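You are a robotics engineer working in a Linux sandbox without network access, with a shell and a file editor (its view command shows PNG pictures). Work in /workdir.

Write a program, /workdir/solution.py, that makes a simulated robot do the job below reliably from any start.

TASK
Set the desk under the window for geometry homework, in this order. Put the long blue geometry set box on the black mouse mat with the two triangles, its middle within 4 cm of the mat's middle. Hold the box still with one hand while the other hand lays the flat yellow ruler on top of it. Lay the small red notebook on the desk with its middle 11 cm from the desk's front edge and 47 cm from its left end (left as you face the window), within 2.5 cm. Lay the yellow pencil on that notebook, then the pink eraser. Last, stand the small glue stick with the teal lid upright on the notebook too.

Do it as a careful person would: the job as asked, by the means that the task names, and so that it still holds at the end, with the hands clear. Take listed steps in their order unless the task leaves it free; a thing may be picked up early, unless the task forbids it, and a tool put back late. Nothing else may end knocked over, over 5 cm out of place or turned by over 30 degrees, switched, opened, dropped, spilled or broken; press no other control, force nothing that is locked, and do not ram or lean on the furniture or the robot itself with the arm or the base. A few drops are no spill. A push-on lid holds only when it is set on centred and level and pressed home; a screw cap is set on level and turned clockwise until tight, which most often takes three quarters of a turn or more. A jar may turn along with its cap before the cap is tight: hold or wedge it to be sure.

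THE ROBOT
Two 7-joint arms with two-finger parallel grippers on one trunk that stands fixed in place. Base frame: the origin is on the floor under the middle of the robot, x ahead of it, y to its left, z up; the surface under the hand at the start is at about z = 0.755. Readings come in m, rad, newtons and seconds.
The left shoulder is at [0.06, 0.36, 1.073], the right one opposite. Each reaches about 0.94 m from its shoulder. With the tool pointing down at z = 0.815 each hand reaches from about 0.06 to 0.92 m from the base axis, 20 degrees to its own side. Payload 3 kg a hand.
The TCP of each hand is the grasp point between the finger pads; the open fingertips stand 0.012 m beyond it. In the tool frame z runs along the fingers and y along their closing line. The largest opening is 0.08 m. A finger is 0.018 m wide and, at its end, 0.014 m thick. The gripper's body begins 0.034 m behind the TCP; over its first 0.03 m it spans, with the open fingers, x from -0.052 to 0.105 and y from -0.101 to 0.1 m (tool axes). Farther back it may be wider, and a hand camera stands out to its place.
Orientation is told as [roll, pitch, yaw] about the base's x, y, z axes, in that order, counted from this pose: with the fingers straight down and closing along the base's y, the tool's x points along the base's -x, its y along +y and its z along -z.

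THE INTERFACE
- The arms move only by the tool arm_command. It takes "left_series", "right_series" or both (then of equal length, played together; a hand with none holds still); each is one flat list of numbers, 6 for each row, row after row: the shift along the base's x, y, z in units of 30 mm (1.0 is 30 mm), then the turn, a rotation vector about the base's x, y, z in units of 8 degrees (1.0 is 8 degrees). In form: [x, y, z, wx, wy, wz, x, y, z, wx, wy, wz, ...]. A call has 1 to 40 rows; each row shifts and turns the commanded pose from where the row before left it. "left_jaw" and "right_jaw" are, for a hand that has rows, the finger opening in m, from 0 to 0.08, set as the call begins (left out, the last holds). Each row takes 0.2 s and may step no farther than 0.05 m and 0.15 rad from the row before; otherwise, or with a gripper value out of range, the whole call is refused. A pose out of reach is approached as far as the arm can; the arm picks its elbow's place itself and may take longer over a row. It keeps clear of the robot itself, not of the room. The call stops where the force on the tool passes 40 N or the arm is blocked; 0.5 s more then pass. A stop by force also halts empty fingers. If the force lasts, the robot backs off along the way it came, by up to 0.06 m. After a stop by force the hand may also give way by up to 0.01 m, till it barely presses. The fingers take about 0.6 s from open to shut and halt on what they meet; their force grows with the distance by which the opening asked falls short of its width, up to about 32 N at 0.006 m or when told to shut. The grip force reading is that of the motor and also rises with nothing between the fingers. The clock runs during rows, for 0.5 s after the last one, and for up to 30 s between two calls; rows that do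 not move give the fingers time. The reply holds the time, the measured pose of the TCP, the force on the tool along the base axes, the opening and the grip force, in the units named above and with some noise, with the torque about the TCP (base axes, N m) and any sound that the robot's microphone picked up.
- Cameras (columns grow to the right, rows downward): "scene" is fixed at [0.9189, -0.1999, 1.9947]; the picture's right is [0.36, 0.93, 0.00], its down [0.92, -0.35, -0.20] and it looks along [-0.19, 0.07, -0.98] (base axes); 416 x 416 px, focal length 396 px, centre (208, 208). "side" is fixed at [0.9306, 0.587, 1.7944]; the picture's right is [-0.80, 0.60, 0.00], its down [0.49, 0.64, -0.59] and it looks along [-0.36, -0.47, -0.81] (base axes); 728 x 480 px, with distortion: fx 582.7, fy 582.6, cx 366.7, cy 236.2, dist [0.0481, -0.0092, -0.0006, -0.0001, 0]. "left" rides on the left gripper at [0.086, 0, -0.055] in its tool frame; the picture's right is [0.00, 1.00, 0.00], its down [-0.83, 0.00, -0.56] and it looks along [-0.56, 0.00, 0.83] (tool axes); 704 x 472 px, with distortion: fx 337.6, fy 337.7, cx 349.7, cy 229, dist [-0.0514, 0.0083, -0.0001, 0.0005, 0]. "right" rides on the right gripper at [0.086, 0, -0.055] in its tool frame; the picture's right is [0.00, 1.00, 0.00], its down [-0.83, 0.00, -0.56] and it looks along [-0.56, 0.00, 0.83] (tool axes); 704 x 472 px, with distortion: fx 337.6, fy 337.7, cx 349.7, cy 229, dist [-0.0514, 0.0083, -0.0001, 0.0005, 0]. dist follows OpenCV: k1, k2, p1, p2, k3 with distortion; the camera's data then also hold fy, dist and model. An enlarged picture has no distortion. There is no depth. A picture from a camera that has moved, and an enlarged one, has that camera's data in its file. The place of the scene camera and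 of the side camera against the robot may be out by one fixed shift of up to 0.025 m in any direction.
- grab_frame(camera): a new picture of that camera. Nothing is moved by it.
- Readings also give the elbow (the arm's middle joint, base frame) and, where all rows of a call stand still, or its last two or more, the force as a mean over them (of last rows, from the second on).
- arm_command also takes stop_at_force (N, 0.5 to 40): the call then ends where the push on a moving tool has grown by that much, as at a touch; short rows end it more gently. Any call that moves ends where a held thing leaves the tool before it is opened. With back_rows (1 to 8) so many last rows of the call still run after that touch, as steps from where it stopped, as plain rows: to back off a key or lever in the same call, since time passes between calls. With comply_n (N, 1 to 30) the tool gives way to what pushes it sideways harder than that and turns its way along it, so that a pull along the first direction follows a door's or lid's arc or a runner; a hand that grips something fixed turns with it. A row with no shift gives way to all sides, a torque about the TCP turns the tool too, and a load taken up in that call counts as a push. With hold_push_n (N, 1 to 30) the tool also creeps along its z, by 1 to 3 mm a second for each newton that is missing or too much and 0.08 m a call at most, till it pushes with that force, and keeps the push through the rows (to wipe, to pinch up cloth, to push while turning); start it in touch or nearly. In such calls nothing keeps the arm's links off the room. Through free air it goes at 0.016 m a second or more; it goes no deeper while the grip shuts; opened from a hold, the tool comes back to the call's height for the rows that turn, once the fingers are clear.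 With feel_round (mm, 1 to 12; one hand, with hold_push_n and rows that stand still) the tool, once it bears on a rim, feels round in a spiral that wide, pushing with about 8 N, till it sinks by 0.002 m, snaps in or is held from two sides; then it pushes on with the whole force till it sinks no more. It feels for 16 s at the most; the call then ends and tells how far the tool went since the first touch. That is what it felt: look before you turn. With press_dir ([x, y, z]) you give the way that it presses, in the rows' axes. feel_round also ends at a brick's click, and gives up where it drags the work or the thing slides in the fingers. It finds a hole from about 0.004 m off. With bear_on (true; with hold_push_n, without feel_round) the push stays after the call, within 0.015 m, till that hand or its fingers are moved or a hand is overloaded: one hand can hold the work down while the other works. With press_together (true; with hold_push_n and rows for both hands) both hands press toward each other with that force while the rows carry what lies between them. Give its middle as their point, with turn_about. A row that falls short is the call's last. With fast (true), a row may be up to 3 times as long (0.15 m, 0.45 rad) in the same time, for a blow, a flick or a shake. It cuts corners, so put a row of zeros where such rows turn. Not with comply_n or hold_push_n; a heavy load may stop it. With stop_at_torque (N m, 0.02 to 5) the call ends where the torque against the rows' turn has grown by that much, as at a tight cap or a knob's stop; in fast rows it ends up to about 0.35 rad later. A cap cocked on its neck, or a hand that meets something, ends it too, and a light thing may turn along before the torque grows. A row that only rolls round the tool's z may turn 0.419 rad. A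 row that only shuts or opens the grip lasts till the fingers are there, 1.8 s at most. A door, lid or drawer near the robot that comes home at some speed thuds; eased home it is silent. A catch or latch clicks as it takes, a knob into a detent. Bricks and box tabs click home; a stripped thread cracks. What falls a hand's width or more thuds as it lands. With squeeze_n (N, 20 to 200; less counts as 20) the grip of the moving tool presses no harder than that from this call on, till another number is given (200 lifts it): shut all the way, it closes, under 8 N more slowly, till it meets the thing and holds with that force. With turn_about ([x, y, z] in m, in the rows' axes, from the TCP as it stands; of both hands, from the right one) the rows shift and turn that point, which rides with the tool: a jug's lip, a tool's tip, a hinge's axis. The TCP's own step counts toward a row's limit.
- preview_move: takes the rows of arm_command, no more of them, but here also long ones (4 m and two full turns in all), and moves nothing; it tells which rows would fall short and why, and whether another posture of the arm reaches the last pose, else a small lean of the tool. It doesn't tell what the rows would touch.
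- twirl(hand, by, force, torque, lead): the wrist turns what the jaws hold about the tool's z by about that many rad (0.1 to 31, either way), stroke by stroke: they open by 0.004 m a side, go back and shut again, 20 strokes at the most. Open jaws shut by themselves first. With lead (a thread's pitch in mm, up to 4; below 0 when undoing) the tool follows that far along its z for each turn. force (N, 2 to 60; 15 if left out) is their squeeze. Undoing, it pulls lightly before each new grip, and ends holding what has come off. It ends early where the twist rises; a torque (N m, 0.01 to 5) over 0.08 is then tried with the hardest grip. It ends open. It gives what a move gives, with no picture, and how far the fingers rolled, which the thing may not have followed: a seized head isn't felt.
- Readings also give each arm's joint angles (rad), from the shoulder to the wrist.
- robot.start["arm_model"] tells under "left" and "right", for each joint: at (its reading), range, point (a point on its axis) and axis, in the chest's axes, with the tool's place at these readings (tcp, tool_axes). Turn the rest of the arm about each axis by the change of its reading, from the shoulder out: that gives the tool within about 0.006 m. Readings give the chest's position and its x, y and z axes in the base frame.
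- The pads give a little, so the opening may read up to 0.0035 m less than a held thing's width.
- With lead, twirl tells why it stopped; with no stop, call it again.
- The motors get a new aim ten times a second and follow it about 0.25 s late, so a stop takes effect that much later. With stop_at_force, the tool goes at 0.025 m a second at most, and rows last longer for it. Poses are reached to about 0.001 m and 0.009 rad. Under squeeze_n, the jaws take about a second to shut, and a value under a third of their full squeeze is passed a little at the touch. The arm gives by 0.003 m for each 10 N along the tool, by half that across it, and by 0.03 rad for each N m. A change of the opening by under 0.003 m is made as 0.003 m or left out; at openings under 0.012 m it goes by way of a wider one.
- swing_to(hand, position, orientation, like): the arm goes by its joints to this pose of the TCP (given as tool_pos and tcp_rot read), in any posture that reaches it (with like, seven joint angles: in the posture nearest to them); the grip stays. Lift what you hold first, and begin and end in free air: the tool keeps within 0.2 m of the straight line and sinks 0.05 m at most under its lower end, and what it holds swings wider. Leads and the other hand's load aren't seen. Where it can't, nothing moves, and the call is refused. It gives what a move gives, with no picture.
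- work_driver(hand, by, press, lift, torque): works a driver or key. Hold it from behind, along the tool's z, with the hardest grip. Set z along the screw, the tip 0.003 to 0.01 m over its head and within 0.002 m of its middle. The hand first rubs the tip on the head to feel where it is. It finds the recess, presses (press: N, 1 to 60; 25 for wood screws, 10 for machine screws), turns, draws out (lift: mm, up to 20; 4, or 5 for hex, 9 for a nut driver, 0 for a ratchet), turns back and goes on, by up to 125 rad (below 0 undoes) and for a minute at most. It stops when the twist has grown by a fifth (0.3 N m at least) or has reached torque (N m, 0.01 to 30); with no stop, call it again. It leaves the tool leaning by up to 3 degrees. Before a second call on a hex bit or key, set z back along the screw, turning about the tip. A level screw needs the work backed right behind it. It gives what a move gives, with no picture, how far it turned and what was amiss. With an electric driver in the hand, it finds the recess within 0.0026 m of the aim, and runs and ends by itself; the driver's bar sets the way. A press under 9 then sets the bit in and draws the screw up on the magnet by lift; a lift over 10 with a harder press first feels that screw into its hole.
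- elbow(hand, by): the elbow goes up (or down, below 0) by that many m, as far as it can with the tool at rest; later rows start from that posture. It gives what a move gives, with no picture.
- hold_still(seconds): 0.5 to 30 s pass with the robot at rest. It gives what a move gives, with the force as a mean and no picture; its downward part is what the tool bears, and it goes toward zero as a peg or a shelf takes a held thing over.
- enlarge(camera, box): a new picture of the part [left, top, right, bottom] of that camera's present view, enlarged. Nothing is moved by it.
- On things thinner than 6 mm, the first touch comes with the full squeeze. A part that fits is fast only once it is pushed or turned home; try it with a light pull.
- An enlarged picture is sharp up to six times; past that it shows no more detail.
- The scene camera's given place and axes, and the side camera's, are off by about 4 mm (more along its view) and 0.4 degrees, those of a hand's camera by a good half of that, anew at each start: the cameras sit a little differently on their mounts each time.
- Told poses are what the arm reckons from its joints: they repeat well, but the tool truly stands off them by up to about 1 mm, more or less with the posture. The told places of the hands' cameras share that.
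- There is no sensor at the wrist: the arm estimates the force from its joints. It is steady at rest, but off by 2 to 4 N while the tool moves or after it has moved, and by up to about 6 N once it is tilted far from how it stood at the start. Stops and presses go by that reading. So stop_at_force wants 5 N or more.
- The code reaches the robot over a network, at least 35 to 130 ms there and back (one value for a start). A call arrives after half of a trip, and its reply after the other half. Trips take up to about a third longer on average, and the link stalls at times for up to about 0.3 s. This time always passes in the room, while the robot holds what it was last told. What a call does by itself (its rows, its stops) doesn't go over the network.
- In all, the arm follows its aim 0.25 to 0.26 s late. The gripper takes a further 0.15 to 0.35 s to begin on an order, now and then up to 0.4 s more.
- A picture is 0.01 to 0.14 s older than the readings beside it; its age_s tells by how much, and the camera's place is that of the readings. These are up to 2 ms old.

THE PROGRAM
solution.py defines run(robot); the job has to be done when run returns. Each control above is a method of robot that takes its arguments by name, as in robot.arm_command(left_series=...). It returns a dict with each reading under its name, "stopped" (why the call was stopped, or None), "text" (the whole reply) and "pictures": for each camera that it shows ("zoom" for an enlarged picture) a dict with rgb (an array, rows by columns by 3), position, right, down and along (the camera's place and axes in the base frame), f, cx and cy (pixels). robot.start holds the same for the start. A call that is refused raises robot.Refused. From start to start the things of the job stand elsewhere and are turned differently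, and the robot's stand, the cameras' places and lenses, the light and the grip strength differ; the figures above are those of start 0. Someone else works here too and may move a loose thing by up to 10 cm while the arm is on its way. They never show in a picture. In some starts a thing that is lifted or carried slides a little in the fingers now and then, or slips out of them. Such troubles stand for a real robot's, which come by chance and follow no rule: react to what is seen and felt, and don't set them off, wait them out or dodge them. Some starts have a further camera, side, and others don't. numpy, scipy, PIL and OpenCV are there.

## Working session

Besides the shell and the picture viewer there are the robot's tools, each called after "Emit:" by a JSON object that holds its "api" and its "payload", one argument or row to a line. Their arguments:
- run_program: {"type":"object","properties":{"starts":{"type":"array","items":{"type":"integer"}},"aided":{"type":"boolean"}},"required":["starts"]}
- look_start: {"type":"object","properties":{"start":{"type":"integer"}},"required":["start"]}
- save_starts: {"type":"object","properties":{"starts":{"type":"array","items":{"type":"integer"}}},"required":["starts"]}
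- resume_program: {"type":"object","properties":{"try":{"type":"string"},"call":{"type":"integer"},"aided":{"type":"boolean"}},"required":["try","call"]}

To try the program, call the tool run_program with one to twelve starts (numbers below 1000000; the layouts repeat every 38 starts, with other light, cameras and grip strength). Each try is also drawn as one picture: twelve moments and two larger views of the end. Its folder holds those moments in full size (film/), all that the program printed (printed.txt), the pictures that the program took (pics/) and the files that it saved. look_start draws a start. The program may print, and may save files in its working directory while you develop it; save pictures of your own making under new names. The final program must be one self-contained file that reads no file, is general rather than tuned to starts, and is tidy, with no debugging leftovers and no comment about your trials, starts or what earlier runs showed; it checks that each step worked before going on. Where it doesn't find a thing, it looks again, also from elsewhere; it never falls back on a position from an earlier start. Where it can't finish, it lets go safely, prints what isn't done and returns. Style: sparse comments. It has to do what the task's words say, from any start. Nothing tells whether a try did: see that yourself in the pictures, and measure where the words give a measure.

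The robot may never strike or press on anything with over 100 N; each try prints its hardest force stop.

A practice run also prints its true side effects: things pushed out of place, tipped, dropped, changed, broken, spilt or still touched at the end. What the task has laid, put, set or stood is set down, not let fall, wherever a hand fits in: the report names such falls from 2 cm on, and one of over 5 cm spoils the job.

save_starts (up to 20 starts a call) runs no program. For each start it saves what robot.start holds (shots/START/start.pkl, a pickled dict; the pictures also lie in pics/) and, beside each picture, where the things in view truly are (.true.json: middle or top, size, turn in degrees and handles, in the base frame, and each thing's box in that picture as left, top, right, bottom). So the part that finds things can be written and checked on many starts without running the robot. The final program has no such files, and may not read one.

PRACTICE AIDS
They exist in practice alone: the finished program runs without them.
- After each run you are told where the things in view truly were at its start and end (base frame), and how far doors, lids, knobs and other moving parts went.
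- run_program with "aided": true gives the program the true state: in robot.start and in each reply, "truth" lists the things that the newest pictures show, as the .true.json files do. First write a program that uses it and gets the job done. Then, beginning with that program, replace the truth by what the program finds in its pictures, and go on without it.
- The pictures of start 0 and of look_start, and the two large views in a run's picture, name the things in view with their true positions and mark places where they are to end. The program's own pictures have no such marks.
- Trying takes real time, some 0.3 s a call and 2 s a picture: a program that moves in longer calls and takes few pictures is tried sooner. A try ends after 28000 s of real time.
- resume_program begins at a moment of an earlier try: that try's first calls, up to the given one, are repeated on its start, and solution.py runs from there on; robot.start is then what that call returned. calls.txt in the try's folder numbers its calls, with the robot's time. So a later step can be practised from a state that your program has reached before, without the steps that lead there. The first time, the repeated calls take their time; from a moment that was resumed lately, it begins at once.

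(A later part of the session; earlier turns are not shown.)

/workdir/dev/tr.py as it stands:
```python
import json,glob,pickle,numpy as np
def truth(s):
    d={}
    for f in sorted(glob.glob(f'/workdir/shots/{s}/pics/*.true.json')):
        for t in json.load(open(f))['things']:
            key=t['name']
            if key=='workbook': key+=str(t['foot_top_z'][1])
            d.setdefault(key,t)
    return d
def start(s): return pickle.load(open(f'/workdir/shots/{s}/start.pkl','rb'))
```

View /workdir/dev/sc0.png

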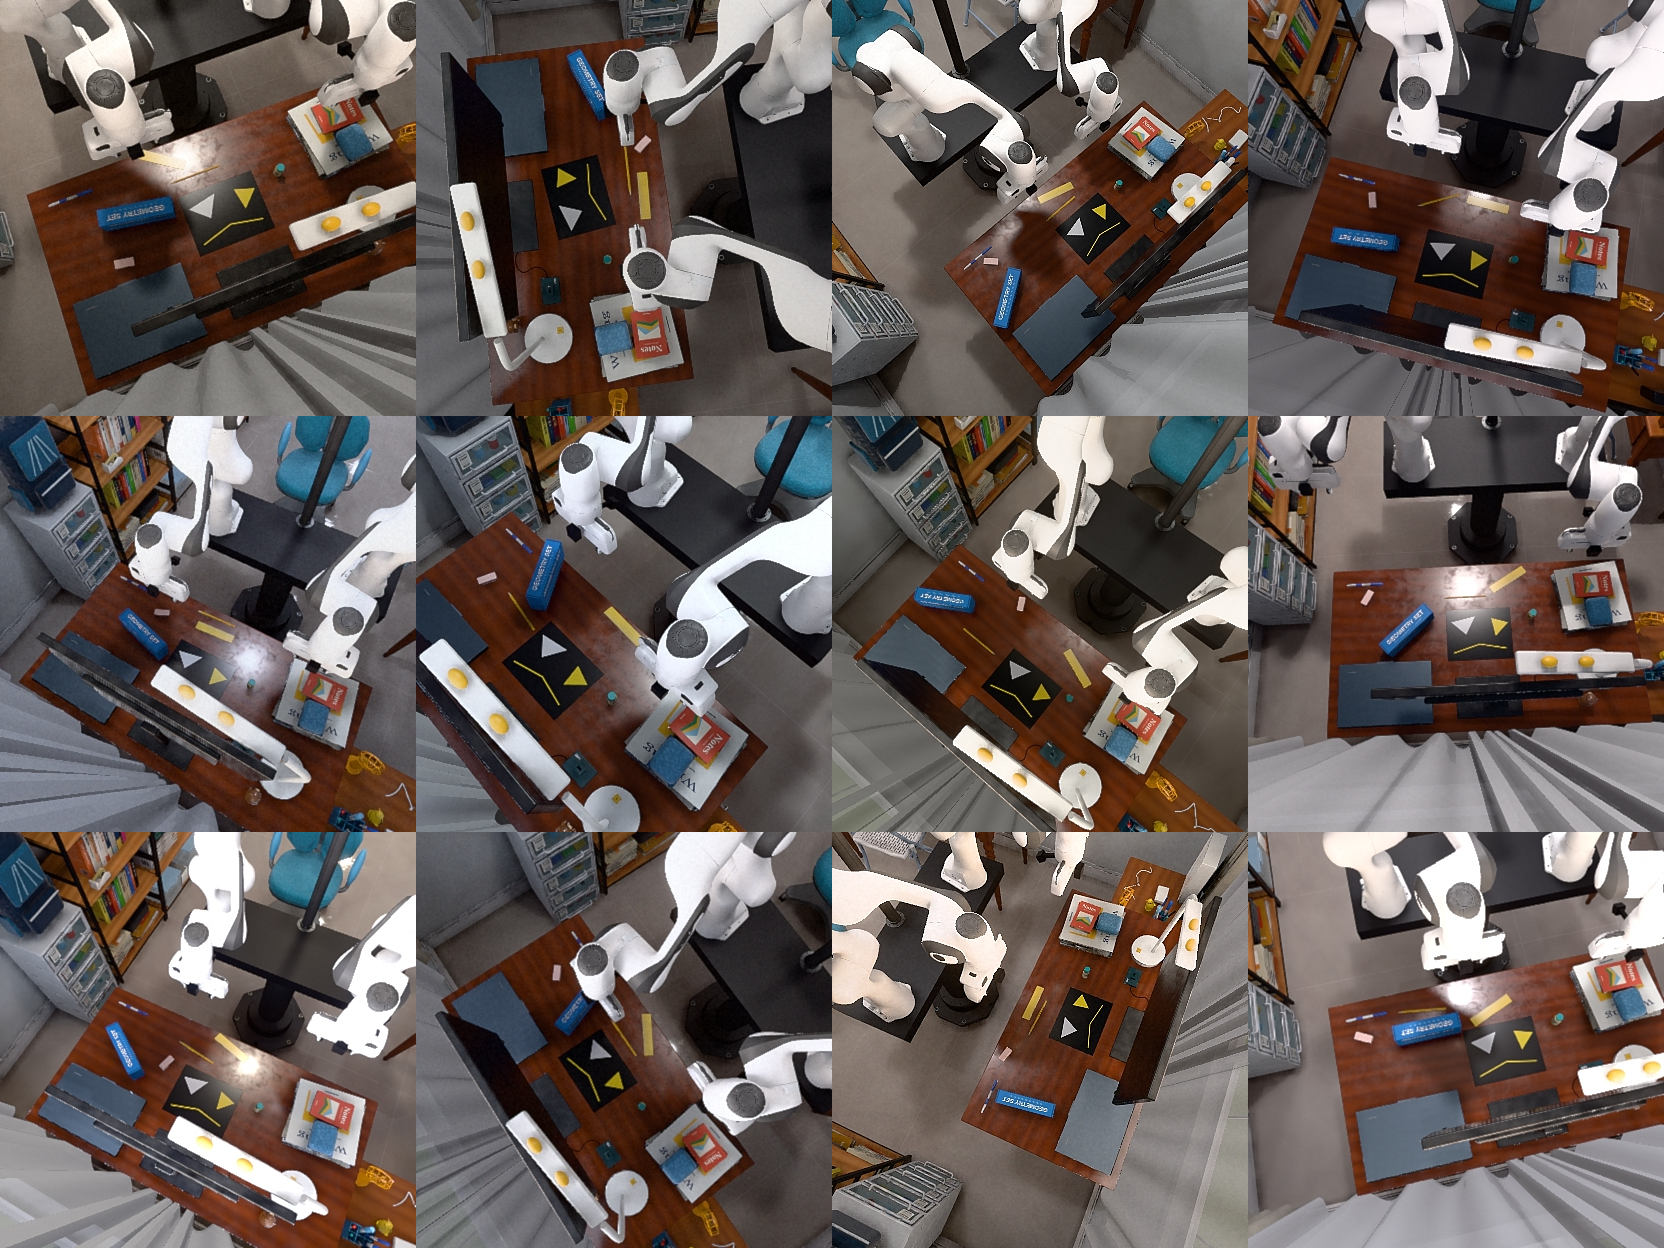

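```bash
cd /workdir/dev; python3 -c "
from tr import *
T=[truth(s) for s in range(40)]
seen={}
for s,t in enumerate(T):
    d=np.array(t['window desk']['top'])
    for n,o in t.items():
        if n in ('geometry set box','mouse mat','ruler','pencil','big pink eraser'): continue
        c=o.get('centre',o.get('top',o.get('at')))
        if c is None: print(s,o); continue
        key=(n,tuple(np.round(np.array(c)-[d[0],d[1],0],2)))
        seen.setdefault(key,[o,[]])[1].append(s)
for k,v in seen.items(): print(k[0],[float(x) for x in k[1]],{a:b for a,b in v[0].items() if a not in('name','centre','box')},len(v[1]))
"
```

```text
notebook [-0.18, 0.42, 0.81] {'size': [0.097, 0.139, 0.013], 'yaw': 1.0, 'tilt': 0, 'foot_top_z': [0.803, 0.816]} 40
window desk [0.0, 0.0, 0.76] {'top': [0.74, -0.05, 0.755], 'size': [1.12, 0.56], 'yaw': -90.0} 40
glue stick [-0.08, 0.18, 0.78] {'size': [0.026, 0.026, 0.051], 'yaw': -90.0, 'tilt': 0, 'foot_top_z': [0.755, 0.806]} 40
earphone case [-0.07, 0.42, 0.83] {'size': [0.085, 0.1, 0.05], 'yaw': -85.0, 'tilt': 0, 'foot_top_z': [0.803, 0.853]} 40
workbook0.803 [-0.14, 0.41, 0.8] {'size': [0.242, 0.238, 0.01], 'yaw': -83.0, 'tilt': 0, 'foot_top_z': [0.793, 0.803]} 40
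workbook0.793 [-0.14, 0.42, 0.79] {'size': [0.239, 0.234, 0.008], 'yaw': -84.0, 'tilt': 0, 'foot_top_z': [0.785, 0.793]} 38
workbook0.785 [-0.14, 0.41, 0.78] {'size': [0.244, 0.234, 0.007], 'yaw': -90.0, 'tilt': 0, 'foot_top_z': [0.778, 0.785]} 39
workbook0.778 [-0.14, 0.42, 0.77] {'size': [0.238, 0.234, 0.008], 'yaw': -86.0, 'tilt': 0, 'foot_top_z': [0.77, 0.778]} 38
workbook0.77 [-0.14, 0.42, 0.77] {'size': [0.244, 0.234, 0.006], 'yaw': -86.0, 'tilt': 0, 'foot_top_z': [0.763, 0.77]} 38
glue stick lid [-0.08, 0.18, 0.81] {'size': [0.024, 0.024, 0.011], 'yaw': -90.0, 'tilt': 0, 'foot_top_z': [0.806, 0.817]} 40
workbook0.763 [-0.14, 0.41, 0.76] {'size': [0.243, 0.239, 0.008], 'yaw': -83.0, 'tilt': 0, 'foot_top_z': [0.755, 0.763]} 33
pen [-0.24, -0.46, 0.76] {'size': [0.142, 0.01, 0.008], 'yaw': -90.0, 'tilt': 0, 'foot_top_z': [0.755, 0.763]} 5
desk lamp [0.14, 0.4, 0.97] {'size': [0.155, 0.15, 0.432], 'yaw': -90.0, 'tilt': 0, 'foot_top_z': [0.755, 1.187]} 1
desk lamp head [0.16, 0.16, 1.25] {'handles': [[0.721, 0.05, 1.272]], 'moves': 'turns', 'axis': [1.0, 0.0, 0.0], 'pivot': [0.745, 0.275, 1.18], 'now': 0.1, 'shut_open': [0.0, 50.0]} 2
desk lamp key [0.1, 0.38, 0.78] {'handles': [[0.685, 0.33, 0.779]], 'moves': 'slides', 'axis': [0.0, 0.0, -1.0], 'now': -0.0, 'shut_open': [0.0, 0.002]} 1
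usb hub [0.12, 0.26, 0.77] {'size': [0.085, 0.06, 0.026], 'yaw': -90.0, 'tilt': 0, 'foot_top_z': [0.755, 0.781]} 2
monitor power key [0.19, -0.27, 0.89] {'handles': [[0.775, -0.32, 0.889]], 'moves': 'slides', 'axis': [1.0, 0.0, 0.0], 'now': -0.0, 'shut_open': [0.0, 0.002]} 3
```

```bash
cd /workdir/dev; cat > cam.py <<'E'
import numpy as np, cv2
def proj(p,P):
    P=np.asarray(P,float)-p['position']
    z=P@p['along']; x=P@p['right']/z; y=P@p['down']/z
    if 'dist' in p:
        k1,k2,p1,p2,k3=p['dist']; r=x*x+y*y; g=1+k1*r+k2*r*r+k3*r**3
        x,y=x*g+2*p1*x*y+p2*(r+2*x*x), y*g+p1*(r+2*y*y)+2*p2*x*y
    return np.stack([p['f']*x+p['cx'],p.get('fy',p['f'])*y+p['cy']],-1)
def ortho(p,x0,x1,y0,y1,z,res=0.001):
    X,Y=np.meshgrid(np.arange(x1,x0,-res),np.arange(y1,y0,-res),indexing='ij')
    P=np.stack([X,Y,X*0+z],-1); uv=proj(p,P).astype(np.float32)
    d=(P-p['position']); bad=(d@p['along'])<0.55*np.linalg.norm(d,axis=-1); uv[bad]=-10
    return cv2.remap(p['rgb'],uv[...,0],uv[...,1],cv2.INTER_LINEAR)
E
python3 -c "
from tr import *; from cam import *
rows=[]
for s in (13,20):
    st=start(s); t=truth(s); d=t['window desk']['top']; row=[]
    for c in ('left','right'):
        im=ortho(st['pictures'][c],d[0]-.4,d[0]+.35,d[1]-.7,d[1]+.7,.755,.002).copy()
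        for hx,hy,col in ((.28,.56,(0,255,0)),(.31,.59,(0,255,255))):
            cv2.rectangle(im,(int((.7-hy)/.002),int((.35-hx)/.002)),(int((.7+hy)/.002),int((.35+hx)/.002)),col,1)
        row.append(im)
    rows.append(np.hstack(row))
cv2.imwrite('o.png',np.vstack(rows)[...,::-1])
ims=[start(s)['pictures'][c]['rgb'] for s,c in ((4,'right'),(8,'right'),(20,'left'),(12,'left'))]
cv2.imwrite('p.png',np.vstack([np.hstack(ims[:2]),np.hstack(ims[2:])])[...,::-1])
"
```

```text
(no output)
```

View /workdir/dev/o.png

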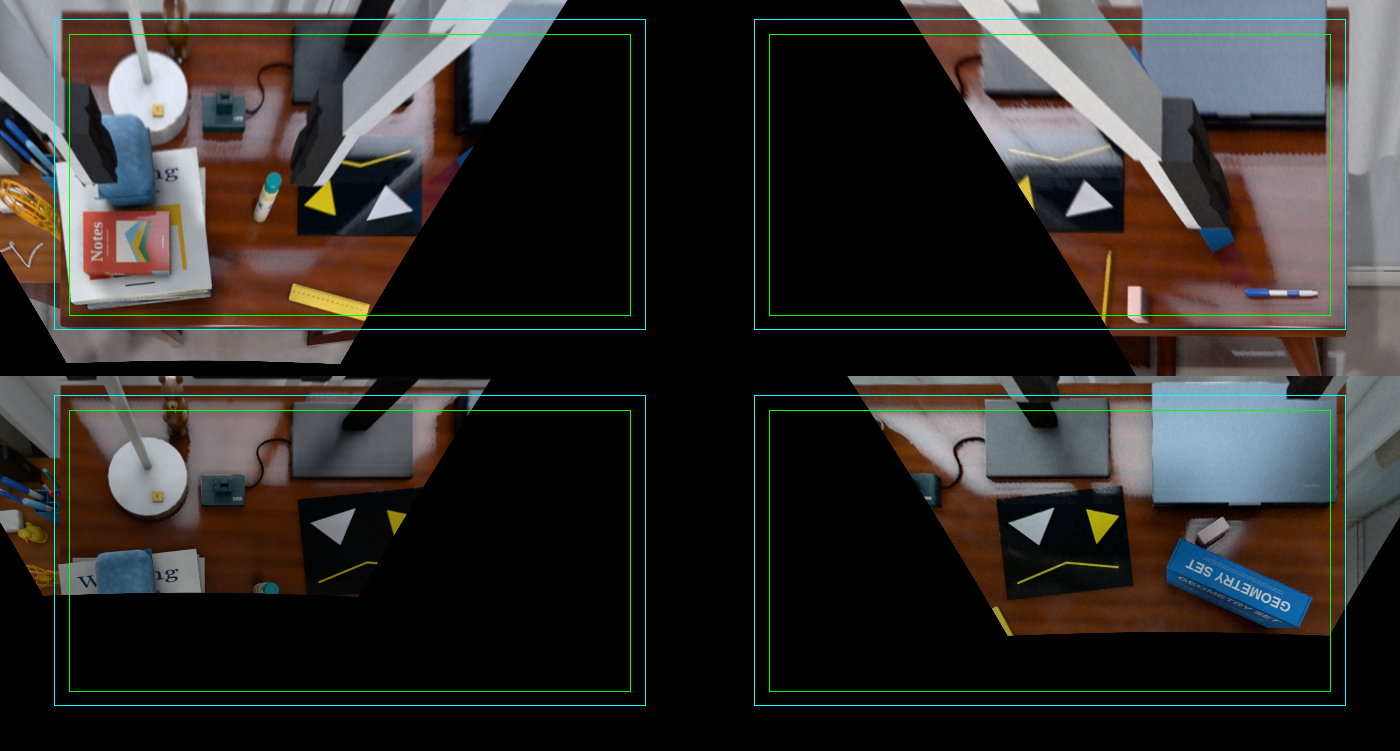

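View /workdir/dev/p.png

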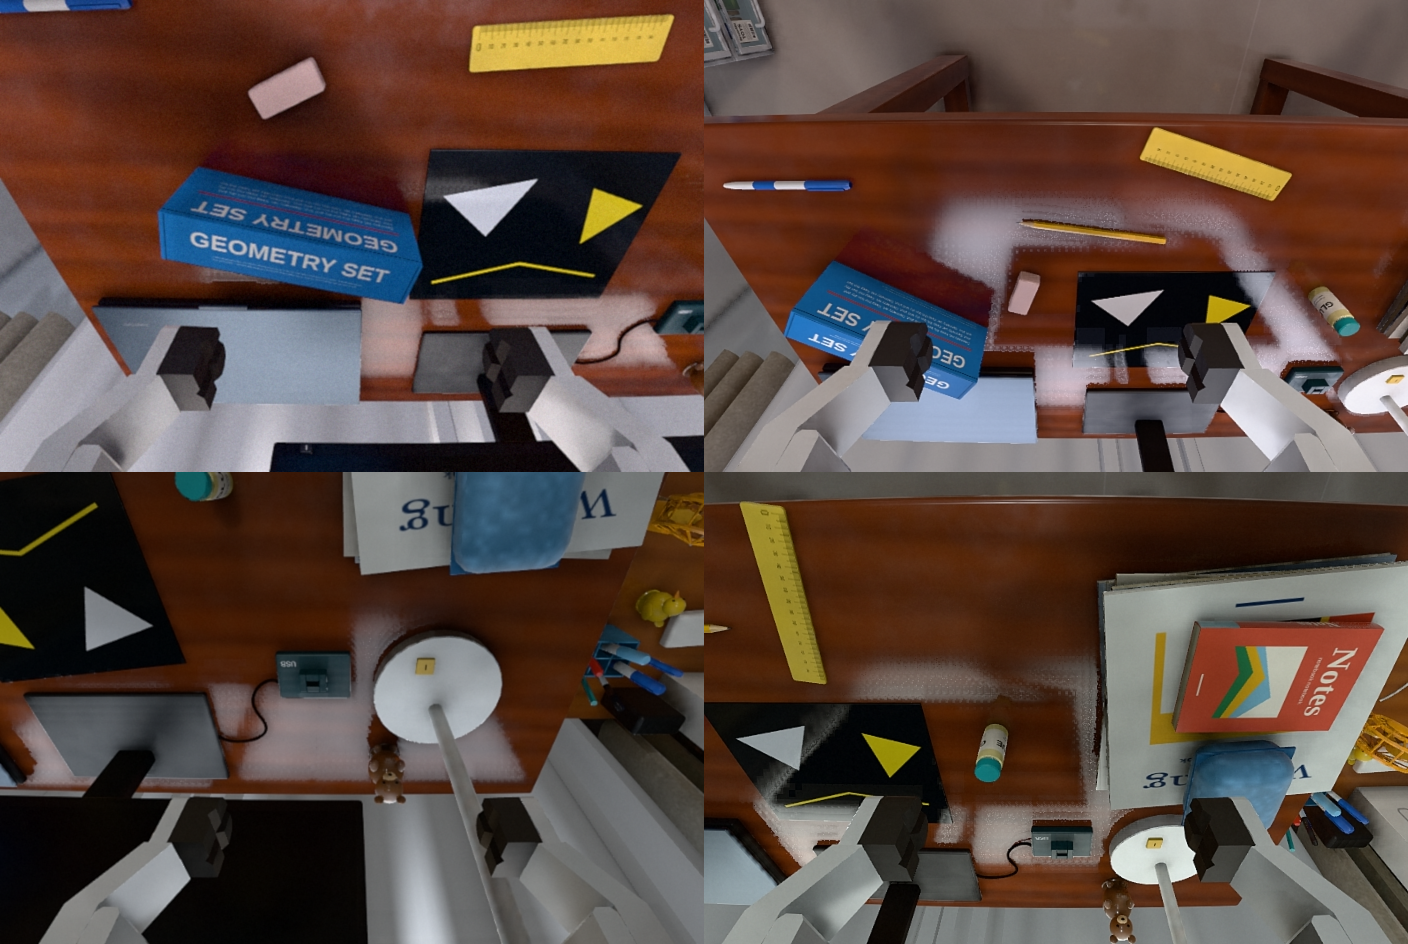

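```bash
cd /workdir/dev; python3 -c "
from tr import *
for s in range(40):
    t=truth(s)
    for n in t:
        if 'lamp' in n or 'monitor' in n or 'hub' in n: print(s,t['window desk']['top'],t[n])
"
cat > lib0.py <<'E'
import numpy as np, cv2, pickle
from scipy.spatial.transform import Rotation as Rot
R0=np.diag([-1.,1,-1])
def rot(axis,deg): return Rot.from_rotvec(np.radians(deg)*np.array({'x':(1,0,0),'y':(0,1,0),'z':(0,0,1)}[axis],float)).as_matrix()
def tool(yaw=0,pitch=0,roll=0): return rot('z',yaw)@rot('y',pitch)@rot('x',roll)@R0
class Bot:
    def __init__(s,robot):
        s.r=robot; s.last=robot.start
    def pose(s,h):
        return np.array(s.last[h+'_tool_pos']),Rot.from_euler('xyz',s.last[h+'_tcp_rot']).as_matrix()@R0
    def rows(s,h,way,step=.04,turn=.14):
        p,R=s.pose(h); out=[]
        for q,S in way:
            q=np.array(q,float); w=Rot.from_matrix(S@R.T).as_rotvec()
            n=max(1,int(np.ceil(max(np.linalg.norm(q-p)/step,np.linalg.norm(w)/turn))))
            out+=[np.r_[(q-p)/n/.03,w/n/np.radians(8)]]*n
            p,R=q,S
        return out
    def go(s,step=.04,turn=.14,pad=0,**kw):
        rows={h:s.rows(h,kw.pop(h),step,turn) for h in ('left','right') if h in kw}
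        n=max(len(r) for r in rows.values())+pad
        for r in rows.values(): r+=[np.zeros(6)]*(n-len(r))
        for i in range(0,n,40):
            s.last=s.r.arm_command(**{h+'_series':[float(v) for v in np.ravel(r[i:i+40])] for h,r in rows.items()},**kw)
            if s.last['stopped']: print('STOPPED',s.last['stopped']); break
        return s.last
    def jaw(s,h,w,n=4,**kw):
        s.last=s.r.arm_command(**{h+'_series':[0.]*6*n,h+'_jaw':w},**kw); return s.last
    def say(s,h,tag=''):
        l=s.last; print(tag,h,l[h+'_tool_pos'],np.round(np.degrees(l[h+'_tcp_rot']),1),'F',l[h+'_wrist_force'],'w',l[h+'_width'],l[h+'_finger_force'],'q',np.round(l[h+'_joint angles'],2),'t',l['clock'])
    def pic(s,c):
        r=s.r.grab_frame(camera=c); s.truth=r.get('truth'); return r['pictures'][c]
def thing(truth,name):
    for t in (truth['things'] if isinstance(truth,dict) else truth):
        if t['name']==name: return t
E
cat lib0.py - > ../solution.py <<'E'
def run(robot):
    b=Bot(robot)
    print(type(robot.start['truth']),str(robot.start['truth'])[:300])
    d=np.array(thing(robot.start['truth'],'window desk')['top'])
    r=b.go(left=[((.33,.25,1.12),tool())],right=[((.33,-.25,1.12),tool())])
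    print(r['text']); print(list(r), list(r['pictures']))
    pics=[b.pic('left'),b.pic('right')]
    r=b.go(left=[((d[0]-.2,d[1]+.38,1.1),tool(0,25))],right=[((d[0]-.2,d[1]-.33,1.1),tool(0,25))])
    b.say('left');b.say('right')
    pics+=[b.pic('left'),b.pic('right')]
    r=b.go(left=[((d[0]-.2,d[1]+.05,1.1),tool(0,25))])
    pics+=[b.pic('left')]
    r=robot.enlarge(camera='left',box=[200,100,500,300]); print(r['text']); z=r['pictures']['zoom']; print({k:(v if k!='rgb' else v.shape) for k,v in z.items()})
    pickle.dump(pics,open('pics.pkl','wb'))
    print(robot.preview_move(left_series=[10,0,-5,0,0,0])['text'])
    P=np.array([d[0]-.2,d[1]+.12,.79])
    b.go(left=[(P+[0,0,.1],tool()),(P,tool())]); b.say('left',str(P))
    b.jaw('left',.08); b.say('left')
    r=b.go(left=[(P-[0,0,.04],tool())],step=.003,stop_at_force=6); b.say('left'); print(r['text'])
    b.jaw('left',.08); b.say('left')
    p,R=b.pose('left')
    for i in range(3):
        b.last=robot.arm_command(left_series=[0,0,-.001/.03,0,0,0]+[0]*12); b.say('left','down1')
    b.go(left=[(P,tool())]); b.say('left')
    for w in (.04,0):
        b.jaw('left',w,6); b.say('left')
        r=b.go(left=[(P-[0,0,.04],tool())],step=.002,stop_at_force=6); b.say('left')
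        b.go(left=[(P,tool())]); b.say('left')
    b.pic('left')
E
```

```text
20 [0.59, -0.05, 0.755] {'name': 'desk lamp', 'centre': [0.725, 0.347, 0.971], 'size': [0.155, 0.15, 0.432], 'yaw': -90.0, 'tilt': 0, 'foot_top_z': [0.755, 1.187], 'box': [372, 157, 540, 484]}
20 [0.59, -0.05, 0.755] {'name': 'desk lamp head', 'centre': [0.745, 0.112, 1.247], 'handles': [[0.721, 0.05, 1.272]], 'moves': 'turns', 'axis': [1.0, 0.0, 0.0], 'pivot': [0.745, 0.275, 1.18], 'now': 0.1, 'shut_open': [0.0, 50.0]}
20 [0.59, -0.05, 0.755] {'name': 'desk lamp key', 'centre': [0.685, 0.33, 0.776], 'handles': [[0.685, 0.33, 0.779]], 'moves': 'slides', 'axis': [0.0, 0.0, -1.0], 'now': -0.0, 'shut_open': [0.0, 0.002], 'box': [415, 186, 435, 203]}
20 [0.59, -0.05, 0.755] {'name': 'usb hub', 'centre': [0.705, 0.205, 0.768], 'size': [0.085, 0.06, 0.026], 'yaw': -90.0, 'tilt': 0, 'foot_top_z': [0.755, 0.781], 'box': [275, 179, 351, 226]}
20 [0.59, -0.05, 0.755] {'name': 'monitor power key', 'centre': [0.777, -0.32, 0.889], 'handles': [[0.775, -0.32, 0.889]], 'moves': 'slides', 'axis': [1.0, 0.0, 0.0], 'now': -0.0, 'shut_open': [0.0, 0.002]}
21 [0.74, -0.05, 0.755] {'name': 'desk lamp head', 'centre': [0.895, 0.112, 1.247], 'handles': [[0.871, 0.05, 1.272]], 'moves': 'turns', 'axis': [1.0, 0.0, 0.0], 'pivot': [0.895, 0.275, 1.18], 'now': 0.1, 'shut_open': [0.0, 50.0]}
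24 [0.79, 0.0, 0.755] {'name': 'monitor power key', 'centre': [0.977, -0.27, 0.889], 'handles': [[0.975, -0.27, 0.889]], 'moves': 'slides', 'axis': [1.0, 0.0, 0.0], 'now': -0.0, 'shut_open': [0.0, 0.002], 'box': [-14, 418, -3, 426]}
27 [0.74, -0.05, 0.755] {'name': 'monitor power key', 'centre': [0.927, -0.32, 0.889], 'handles': [[0.925, -0.32, 0.889]], 'moves': 'slides', 'axis': [1.0, 0.0, 0.0], 'now': -0.0, 'shut_open': [0.0, 0.002]}
27 [0.74, -0.05, 0.755] {'name': 'usb hub', 'centre': [0.855, 0.205, 0.768], 'size': [0.085, 0.06, 0.026], 'yaw': -90.0, 'tilt': 0, 'foot_top_z': [0.755, 0.781], 'box': [340, 282, 408, 319]}
```

Emit:
{"api": "run_program", "payload": {
  "starts": [0],
  "aided": true
}}

```text
start 0: the program ran to its end; ended at 32 s after 25 calls; force stops 0; side effects: none; picture: runs/003_start0/film.png
truly, at the start (base frame, m): geometry set box middle [0.634, -0.325, 0.797], turned -100.0 degrees; mouse mat middle [0.72, -0.07, 0.756], turned -90.0 degrees; ruler middle [0.482, -0.201, 0.756], turned 55.0 degrees; notebook middle [0.56, 0.368, 0.81], turned 1.0 degrees; window desk top [0.74, -0.05, 0.755], turned -90.0 degrees; pencil middle [0.57, -0.12, 0.758], turned -90.0 degrees; big pink eraser middle [0.755, -0.415, 0.764], turned 81.0 degrees; glue stick middle [0.66, 0.13, 0.78], turned -90.0 degrees; earphone case middle [0.67, 0.365, 0.828], turned -85.0 degrees; workbook middle [0.599, 0.363, 0.798], turned -83.0 degrees; workbook middle [0.597, 0.367, 0.789], turned -84.0 degrees; workbook middle [0.602, 0.363, 0.781], turned -90.0 degrees; workbook middle [0.6, 0.367, 0.774], turned -86.0 degrees; workbook middle [0.603, 0.365, 0.767], turned -86.0 degrees; glue stick lid middle [0.66, 0.13, 0.812], turned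 -90.0 degrees; workbook middle [0.602, 0.364, 0.759], turned -83.0 degrees
truly, at the end (base frame, m): geometry set box middle [0.634, -0.325, 0.797], turned -100.0 degrees; mouse mat middle [0.72, -0.07, 0.756], turned -90.0 degrees; ruler middle [0.482, -0.201, 0.756], turned 55.0 degrees; notebook middle [0.56, 0.368, 0.81], turned 1.0 degrees; window desk top [0.74, -0.05, 0.755], turned -90.0 degrees; pencil middle [0.57, -0.12, 0.758], turned -90.0 degrees; big pink eraser middle [0.755, -0.415, 0.764], turned 81.0 degrees; glue stick middle [0.66, 0.13, 0.78], turned -90.0 degrees; glue stick lid middle [0.66, 0.13, 0.812], turned -90.0 degrees; workbook middle [0.599, 0.363, 0.798], turned -83.0 degrees; workbook middle [0.602, 0.363, 0.781], turned -90.0 degrees; workbook middle [0.602, 0.364, 0.759], turned -83.0 degrees; workbook middle [0.603, 0.365, 0.767], turned -86.0 degrees; workbook middle [0.597, 0.367, 0.789], turned -84.0 degrees; workbook middle [0.6, 0.367, 0.774], turned -86.0 degrees; earphone case middle [0.67, 0.365, 0.828], turned -85.0 degrees
truly, parts that move: desk lamp head turns from 0 (shut) to 50 (open) degrees: 0.1 at the start, 0.1 to 0.1 on the way, 0.1 at the end
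0.585, 0.108, 2.142, -0.147, 0.422, 0.642]
left_elbow: [0.278, 0.2519, 1.2911]
right_tool_pos: [0.5394, -0.3804, 1.1]
right_tcp_rot: [0.0, 0.436, -0.002]
right_wrist_force: [-1.5, -0.8, 0.9]
right_torque: [-0.08, -0.11, -0.13]
right_width: 0.0801
right_finger_force: 0.1
right_joint angles: [0.058, 0.054, -0.094, 1.88, -0.01, 1.644, -0.037]
right_elbow: [0.1592, -0.3621, 1.3839]
left joints allow a turn about the tool's z of: [4.887, -2.269]
chest position: [0.0001, 0.0002, 1.0731]
chest axes: [[1.0, 0.0, 0.0], [0.0, 1.0, 0.0], [0.0, 0.0, 1.0]]
stopped in row 10 (left hand): the force on the tool changed by as much as was asked; the commanded pose now lies on the row's line, as far along as the tool got
 left [0.5403, 0.0692, 0.7674] [-0.1  0.  -0.2] F [-0.1, 2.2, 1.7] w 0.0801 0.0 q [ 0.42  0.58  0.11  2.14 -0.15  0.42  0.64] t 14.9
down1 left [0.5404, 0.0691, 0.7674] [ 0.   0.  -0.2] F [-0.2, 2.3, 4.2] w 0.0801 0.0 q [ 0.42  0.58  0.11  2.14 -0.15  0.42  0.64] t 16.1
down1 left [0.5406, 0.0689, 0.7674] [ 0.   0.  -0.2] F [-0.9, 2.8, 5.7] w 0.0798 0.1 q [ 0.42  0.58  0.11  2.14 -0.15  0.42  0.64] t 17.2
down1 left [0.5406, 0.069, 0.7674] [ 0.  -0.1 -0.2] F [0.0, 0.4, 7.9] w 0.0798 0.0 q [ 0.42  0.58  0.11  2.14 -0.15  0.42  0.64] t 18.4
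 left [0.5391, 0.0705, 0.7868] [0.  0.  0.3] F [-1.4, 0.1, 0.9] w 0.0801 0.0 q [ 0.42  0.53  0.12  2.16 -0.14  0.45  0.64] t 19.3
 left [0.5392, 0.0705, 0.7867] [0.  0.  0.3] F [-1.3, 0.1, 0.8] w 0.04 0.0 q [ 0.42  0.53  0.12  2.16 -0.14  0.45  0.64] t 21.5
STOPPED stopped in row 13 (left hand): the force on the tool changed by as much as was asked; the commanded pose now lies on the row's line, as far along as the tool got
 left [0.5402, 0.0705, 0.7676] [ 0.   0.  -0.2] F [-1.1, 1.0, 0.2] w 0.04 0.0 q [ 0.42  0.58  0.11  2.14 -0.14  0.42  0.64] t 24.7
 left [0.5389, 0.0703, 0.7904] [0.  0.  0.3] F [-0.5, 2.6, 0.6] w 0.04 0.0 q [ 0.42  0.52  0.12  2.16 -0.13  0.46  0.64] t 25.6
 left [0.539, 0.0702, 0.7903] [0.  0.1 0.3] F [-0.3, 2.4, 0.9] w 0.0 25.2 q [ 0.42  0.52  0.12  2.16 -0.13  0.46  0.64] t 28.2
STOPPED stopped in row 14 (left hand): the force on the tool changed by as much as was asked; the commanded pose now lies on the row's line, as far along as the tool got
 left [0.5395, 0.0706, 0.7676] [0.  0.  0.3] F [-1.1, 3.1, 1.7] w 0.0 25.0 q [ 0.43  0.58  0.1   2.15 -0.14  0.42  0.65] t 31.6
 left [0.5394, 0.0701, 0.7896] [ 0.   0.  -0.2] F [-0.4, 1.1, 1.6] w 0.0 25.4 q [ 0.42  0.53  0.12  2.16 -0.13  0.46  0.63] t 32.4
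```

```bash
cd /workdir/runs/003_start0; ls . pics film; head -c 5500 printed.txt; cat calls.txt | cut -c1-200 | head -12
```

```text
.:
calls.txt
film
film.png
pics
pics.pkl
printed.txt
solution.py

film:
00_0s.png
01_7s.png
02_7s.png
03_14s.png
04_14s.png
05_19s.png
06_19s.png
07_25s.png
08_25s.png
09_32s.png
10_32s.png
11_32s.png

pics:
000_left.json
000_left.png
000_right.json
000_right.png
000_scene.json
000_scene.png
000_side.json
000_side.png
002_left.json
002_left.png
003_right.json
003_right.png
005_left.json
005_left.png
006_right.json
006_right.png
009_left.json
009_left.png
010_zoom.json
010_zoom.png
030_left.json
030_left.png
<class 'list'> [{'name': 'geometry set box', 'centre': [0.634, -0.325, 0.797], 'size': [0.22, 0.05, 0.085], 'yaw': -100.0, 'tilt': 0, 'foot_top_z': [0.755, 0.84]}, {'name': 'mouse mat', 'centre': [0.72, -0.07, 0.756], 'size': [0.25, 0.2, 0.003], 'yaw': -90.0, 'tilt': 0, 'foot_top_z': [0.755, 0.758]}, {'name': 'rul
clock: 2.2
left_tool_pos: [0.3291, 0.2503, 1.1197]
left_tcp_rot: [0.0, -0.004, 0.002]
left_wrist_force: [0.6, 1.1, 2.3]
left_torque: [-0.08, 0.19, -0.32]
left_width: 0.0801
left_finger_force: 0.0
left_joint angles: [0.183, -0.892, 0.162, 2.69, 0.127, 1.335, 0.258]
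left_elbow: [-0.1341, 0.383, 1.3351]
right_tool_pos: [0.3302, -0.2498, 1.1197]
right_tcp_rot: [0.0, 0.002, 0.0]
right_wrist_force: [-2.2, 0.7, -0.5]
right_torque: [0.03, -0.36, 0.06]
right_width: 0.0801
right_finger_force: 0.1
right_joint angles: [0.216, -0.88, 0.136, 2.684, 0.108, 1.333, 0.278]
right_elbow: [-0.129, -0.39, 1.3369]
left joints allow a turn about the tool's z of: [5.061, -2.793]
right joints allow a turn about the tool's z of: [2.793, -5.061]
chest position: [0.0002, 0.0002, 1.0731]
chest axes: [[1.0, 0.0, -0.0001], [0.0, 1.0, 0.0], [0.0001, 0.0, 1.0]]
['stopped', 'text', 'clock', 'left_tool_pos', 'left_tcp_rot', 'left_wrist_force', 'left_torque', 'left_width', 'left_finger_force', 'left_joint angles', 'left_elbow', 'right_tool_pos', 'right_tcp_rot', 'right_wrist_force', 'right_torque', 'right_width', 'right_finger_force', 'right_joint angles', 'right_elbow', "left joints allow a turn about the tool's z of", "right joints allow a turn about the tool's z of", 'chest position', 'chest axes', 'truth', 'pictures'] []
 left [0.5414, 0.3305, 1.0998] [ 0.  25.4  0.1] F [-1.3, 1.6, 1.8] w 0.0801 0.0 q [0.05 0.06 0.   1.87 0.02 1.65 0.05] t 4.4
 right [0.5397, -0.3809, 1.0998] [ 0.  25.1  0. ] F [-1.3, -0.7, 0.7] w 0.0801 0.0 q [ 0.06  0.05 -0.1   1.88 -0.01  1.64 -0.04] t 4.4
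2.31 times; it has an f, cx and cy of its own
{'position': array([ 4.862e-01, -8.000e-04,  1.185e+00]), 'right': array([0.0016, 1.    , 0.002 ]), 'down': array([ 0.9868, -0.0018,  0.1619]), 'along': array([ 0.1619,  0.0018, -0.9868]), 'f': 778.7, 'cx': 351.5, 'cy': 305.2, 'age_s': 0.078, 'rgb': (474, 704, 3)}
left hand would fall short: row 1 (row 1: the arm is stretched; short by 0.199 m and 0.0 rad; no clear posture reaches the last pose from here)
[0.54 0.07 0.79] left [0.5397, 0.0708, 0.7906] [-0.1  0.  -0.2] F [-0.3, 2.9, 0.0] w 0.0801 0.1 q [ 0.41  0.53  0.12  2.16 -0.14  0.46  0.63] t 9.6
 left [0.5398, 0.0709, 0.7908] [-0.1  0.  -0.2] F [0.4, 2.9, 0.6] w 0.0801 0.0 q [ 0.41  0.52  0.12  2.16 -0.14  0.46  0.63] t 11.0
STOPPED stopped in row 10 (left hand): the force on the tool changed by as much as was asked; the commanded pose now lies on the row's line, as far along as the tool got
 left [0.5403, 0.0693, 0.7674] [ 0.   0.  -0.2] F [0.1, 2.2, 1.6] w 0.0801 0.0 q [ 0.42  0.58  0.11  2.14 -0.15  0.42  0.64] t 13.5
clock: 13.5
left_tool_pos: [0.5403, 0.0693, 0.7674]
left_tcp_rot: [0.0, 0.0, -0.004]
left_wrist_force: [0.1, 2.2, 1.6]
left_torque: [-0.28, 0.29, -0.24]
left_width: 0.0801
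left_finger_force: 0.0
left_joint angles: [0.422, 0.585, 0.108, 2.142, -0.147, 0.422, 0.642]
left_elbow: [0.278, 0.2519, 1.2911]
right_tool_pos: [0.5394, -0.3804, 1.1]
right_tcp_rot: [0.0, 0.436, -0.002]
right_wrist_force: [-1.5, -0.8, 0.9]
right_torque: [-0.08, -0.11, -0.13]
right_width: 0.0801
right_finger_force: 0.1
right_joint angles: [0.058, 0.054, -0.094, 1.88, -0.01, 1.644, -0.037]
right_elbow: [0.1592, -0.3621, 1.3839]
left joints allow a turn about the tool's z of: [4.887, -2.269]
chest position: [0.0001, 0.0002, 1.0731]
chest axes: [[1.0, 0.0, 0.0], [0.0, 1.0, 0.0], [0.0, 0.0, 1.0]]
stopped in row 10 (left hand): the force on the tool changed by as much as was asked; the commanded pose now lies on the row's line, as far along as the tool got
 left [0.5403, 0.0692, 0.7674] [-0.1  0.  -0.2] F [-0.1, 2.2, 1.7] w 0.0801 0.0 q [ 0.42  0.58  0.11  2.14 -0.15  0.42  0.64] t 14.9
down1 left [0.5404, 0.0691, 0.7674] [ 0.   0.  -0.2] F [-0.2, 2.3, 4.2] w 0.0801 0.0 q [ 0.42  0.58  0.11  2.14 -0.15  0.42  0.64] t 16.1
down1 left [0.5406, 0.0689, 0.7674] [ 0.   0.  -0.2] F [-0.9, 2.8, 5.7] w 0.0798 0.1 q [ 0.42  0.58  0.11  2.14 -0.15  0.42  0.64] t 17.2
down1 left [0.5406, 0.069, 0.7674] [ 0.  -0.1 -0.2] F [0.0, 0.4, 7.9] w 0.0798 0.0 q [ 0.42  0.58  0.11  2.14 -0.15  0.42  0.64] t 18.4
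 left [0.5391, 0.0705, 0.7868] [0.  0.  0.3] F [-1.4, 0.1, 0.9] w 0.0801 0.0 q [ 0.42  0.53  0.12  2.16 -0.14  0.45  0.64] t 19.3
 left [0.5392, 0.0705, 0.7867] [0.  0.  0.3] F [-1.3, 0.1, 0.8] w 0.04 0.0 q [ 0.42  0.53  0.12  2.16 -0.14  0.45  0.64] t 21.5
STOPPED stopped in row 13 (left hand): the force on the tool changed by as much as was asked; the commanded pose now lies on the row's line, as far along as the tool got
 left [0.5402, 0.0705, 0.7676] [ 0.   0.  -0.2] F [-1.1, 1.0, 0.2] w 0.04 0.0 q [ 0.42  0.58  0.11  2.14 -0.14  0.42  0.64] t 24.7
 left [0.5389, 0.0703, 0.7904] [0.  0.  0.3] F [-0.5, 2.6, 0.6] w 0.04 0.0 q [ 0.42  0.52  0.12  2.16 -0.13  0.46  0.64] t 25.6
 left [0.539, 0.0702, 0.7903] [0.  0.1 0.3] F [-0.3, 2.4, 0.9] w 0.0 25.2 q [ 0.42  0.52  0.12  2.16 -0.13  0.46  0.64] t 28.2
STOPPED stopped in row 14 (left hand): the force on the tool changed by as much as was asked; the commanded pose now lies on the row's line, as far along as the tool got
 left [0.5395, 0.0706, 0.7676] [0.  0.  0.3] F [-1.1, 3.1, 1.7] w 0.0 25.0 q [ 0.43  0.58  0.1   2.15 -0.14  0.42 1 2.2 s arm_command
2 2.3 s grab_frame
3 2.4 s grab_frame
4 4.4 s arm_command
5 4.5 s grab_frame
6 4.6 s grab_frame
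7 7.0 s arm_command
8 7.1 s grab_frame
9 7.1 s enlarge
10 7.2 s preview_move
11 9.6 s arm_command
12 11.0 s arm_command
```

```bash
cd /workdir/dev; cat > mont.py <<'E'
import sys,cv2,numpy as np
out,cols,scale=sys.argv[1],int(sys.argv[2]),float(sys.argv[3])
ims=[cv2.imread(f) for f in sys.argv[4:]]
h=max(i.shape[0] for i in ims); w=max(i.shape[1] for i in ims)
P=[]
for f,i in zip(sys.argv[4:],ims):
    c=np.zeros((h,w,3),np.uint8); c[:i.shape[0],:i.shape[1]]=i
    c=cv2.resize(c,None,fx=scale,fy=scale,interpolation=cv2.INTER_AREA)
    cv2.putText(c,f.split('/')[-1][:-4],(4,14),0,.45,(255,255,0),1); P.append(c)
while len(P)%cols: P.append(P[0]*0)
cv2.imwrite(out,np.vstack([np.hstack(P[i:i+cols]) for i in range(0,len(P),cols)]))
E
R=../runs/003_start0/pics; python3 mont.py m.png 3 0.75 $R/002_left.png $R/003_right.png $R/005_left.png $R/006_right.png $R/009_left.png $R/030_left.png
```

```text
(no output)
```

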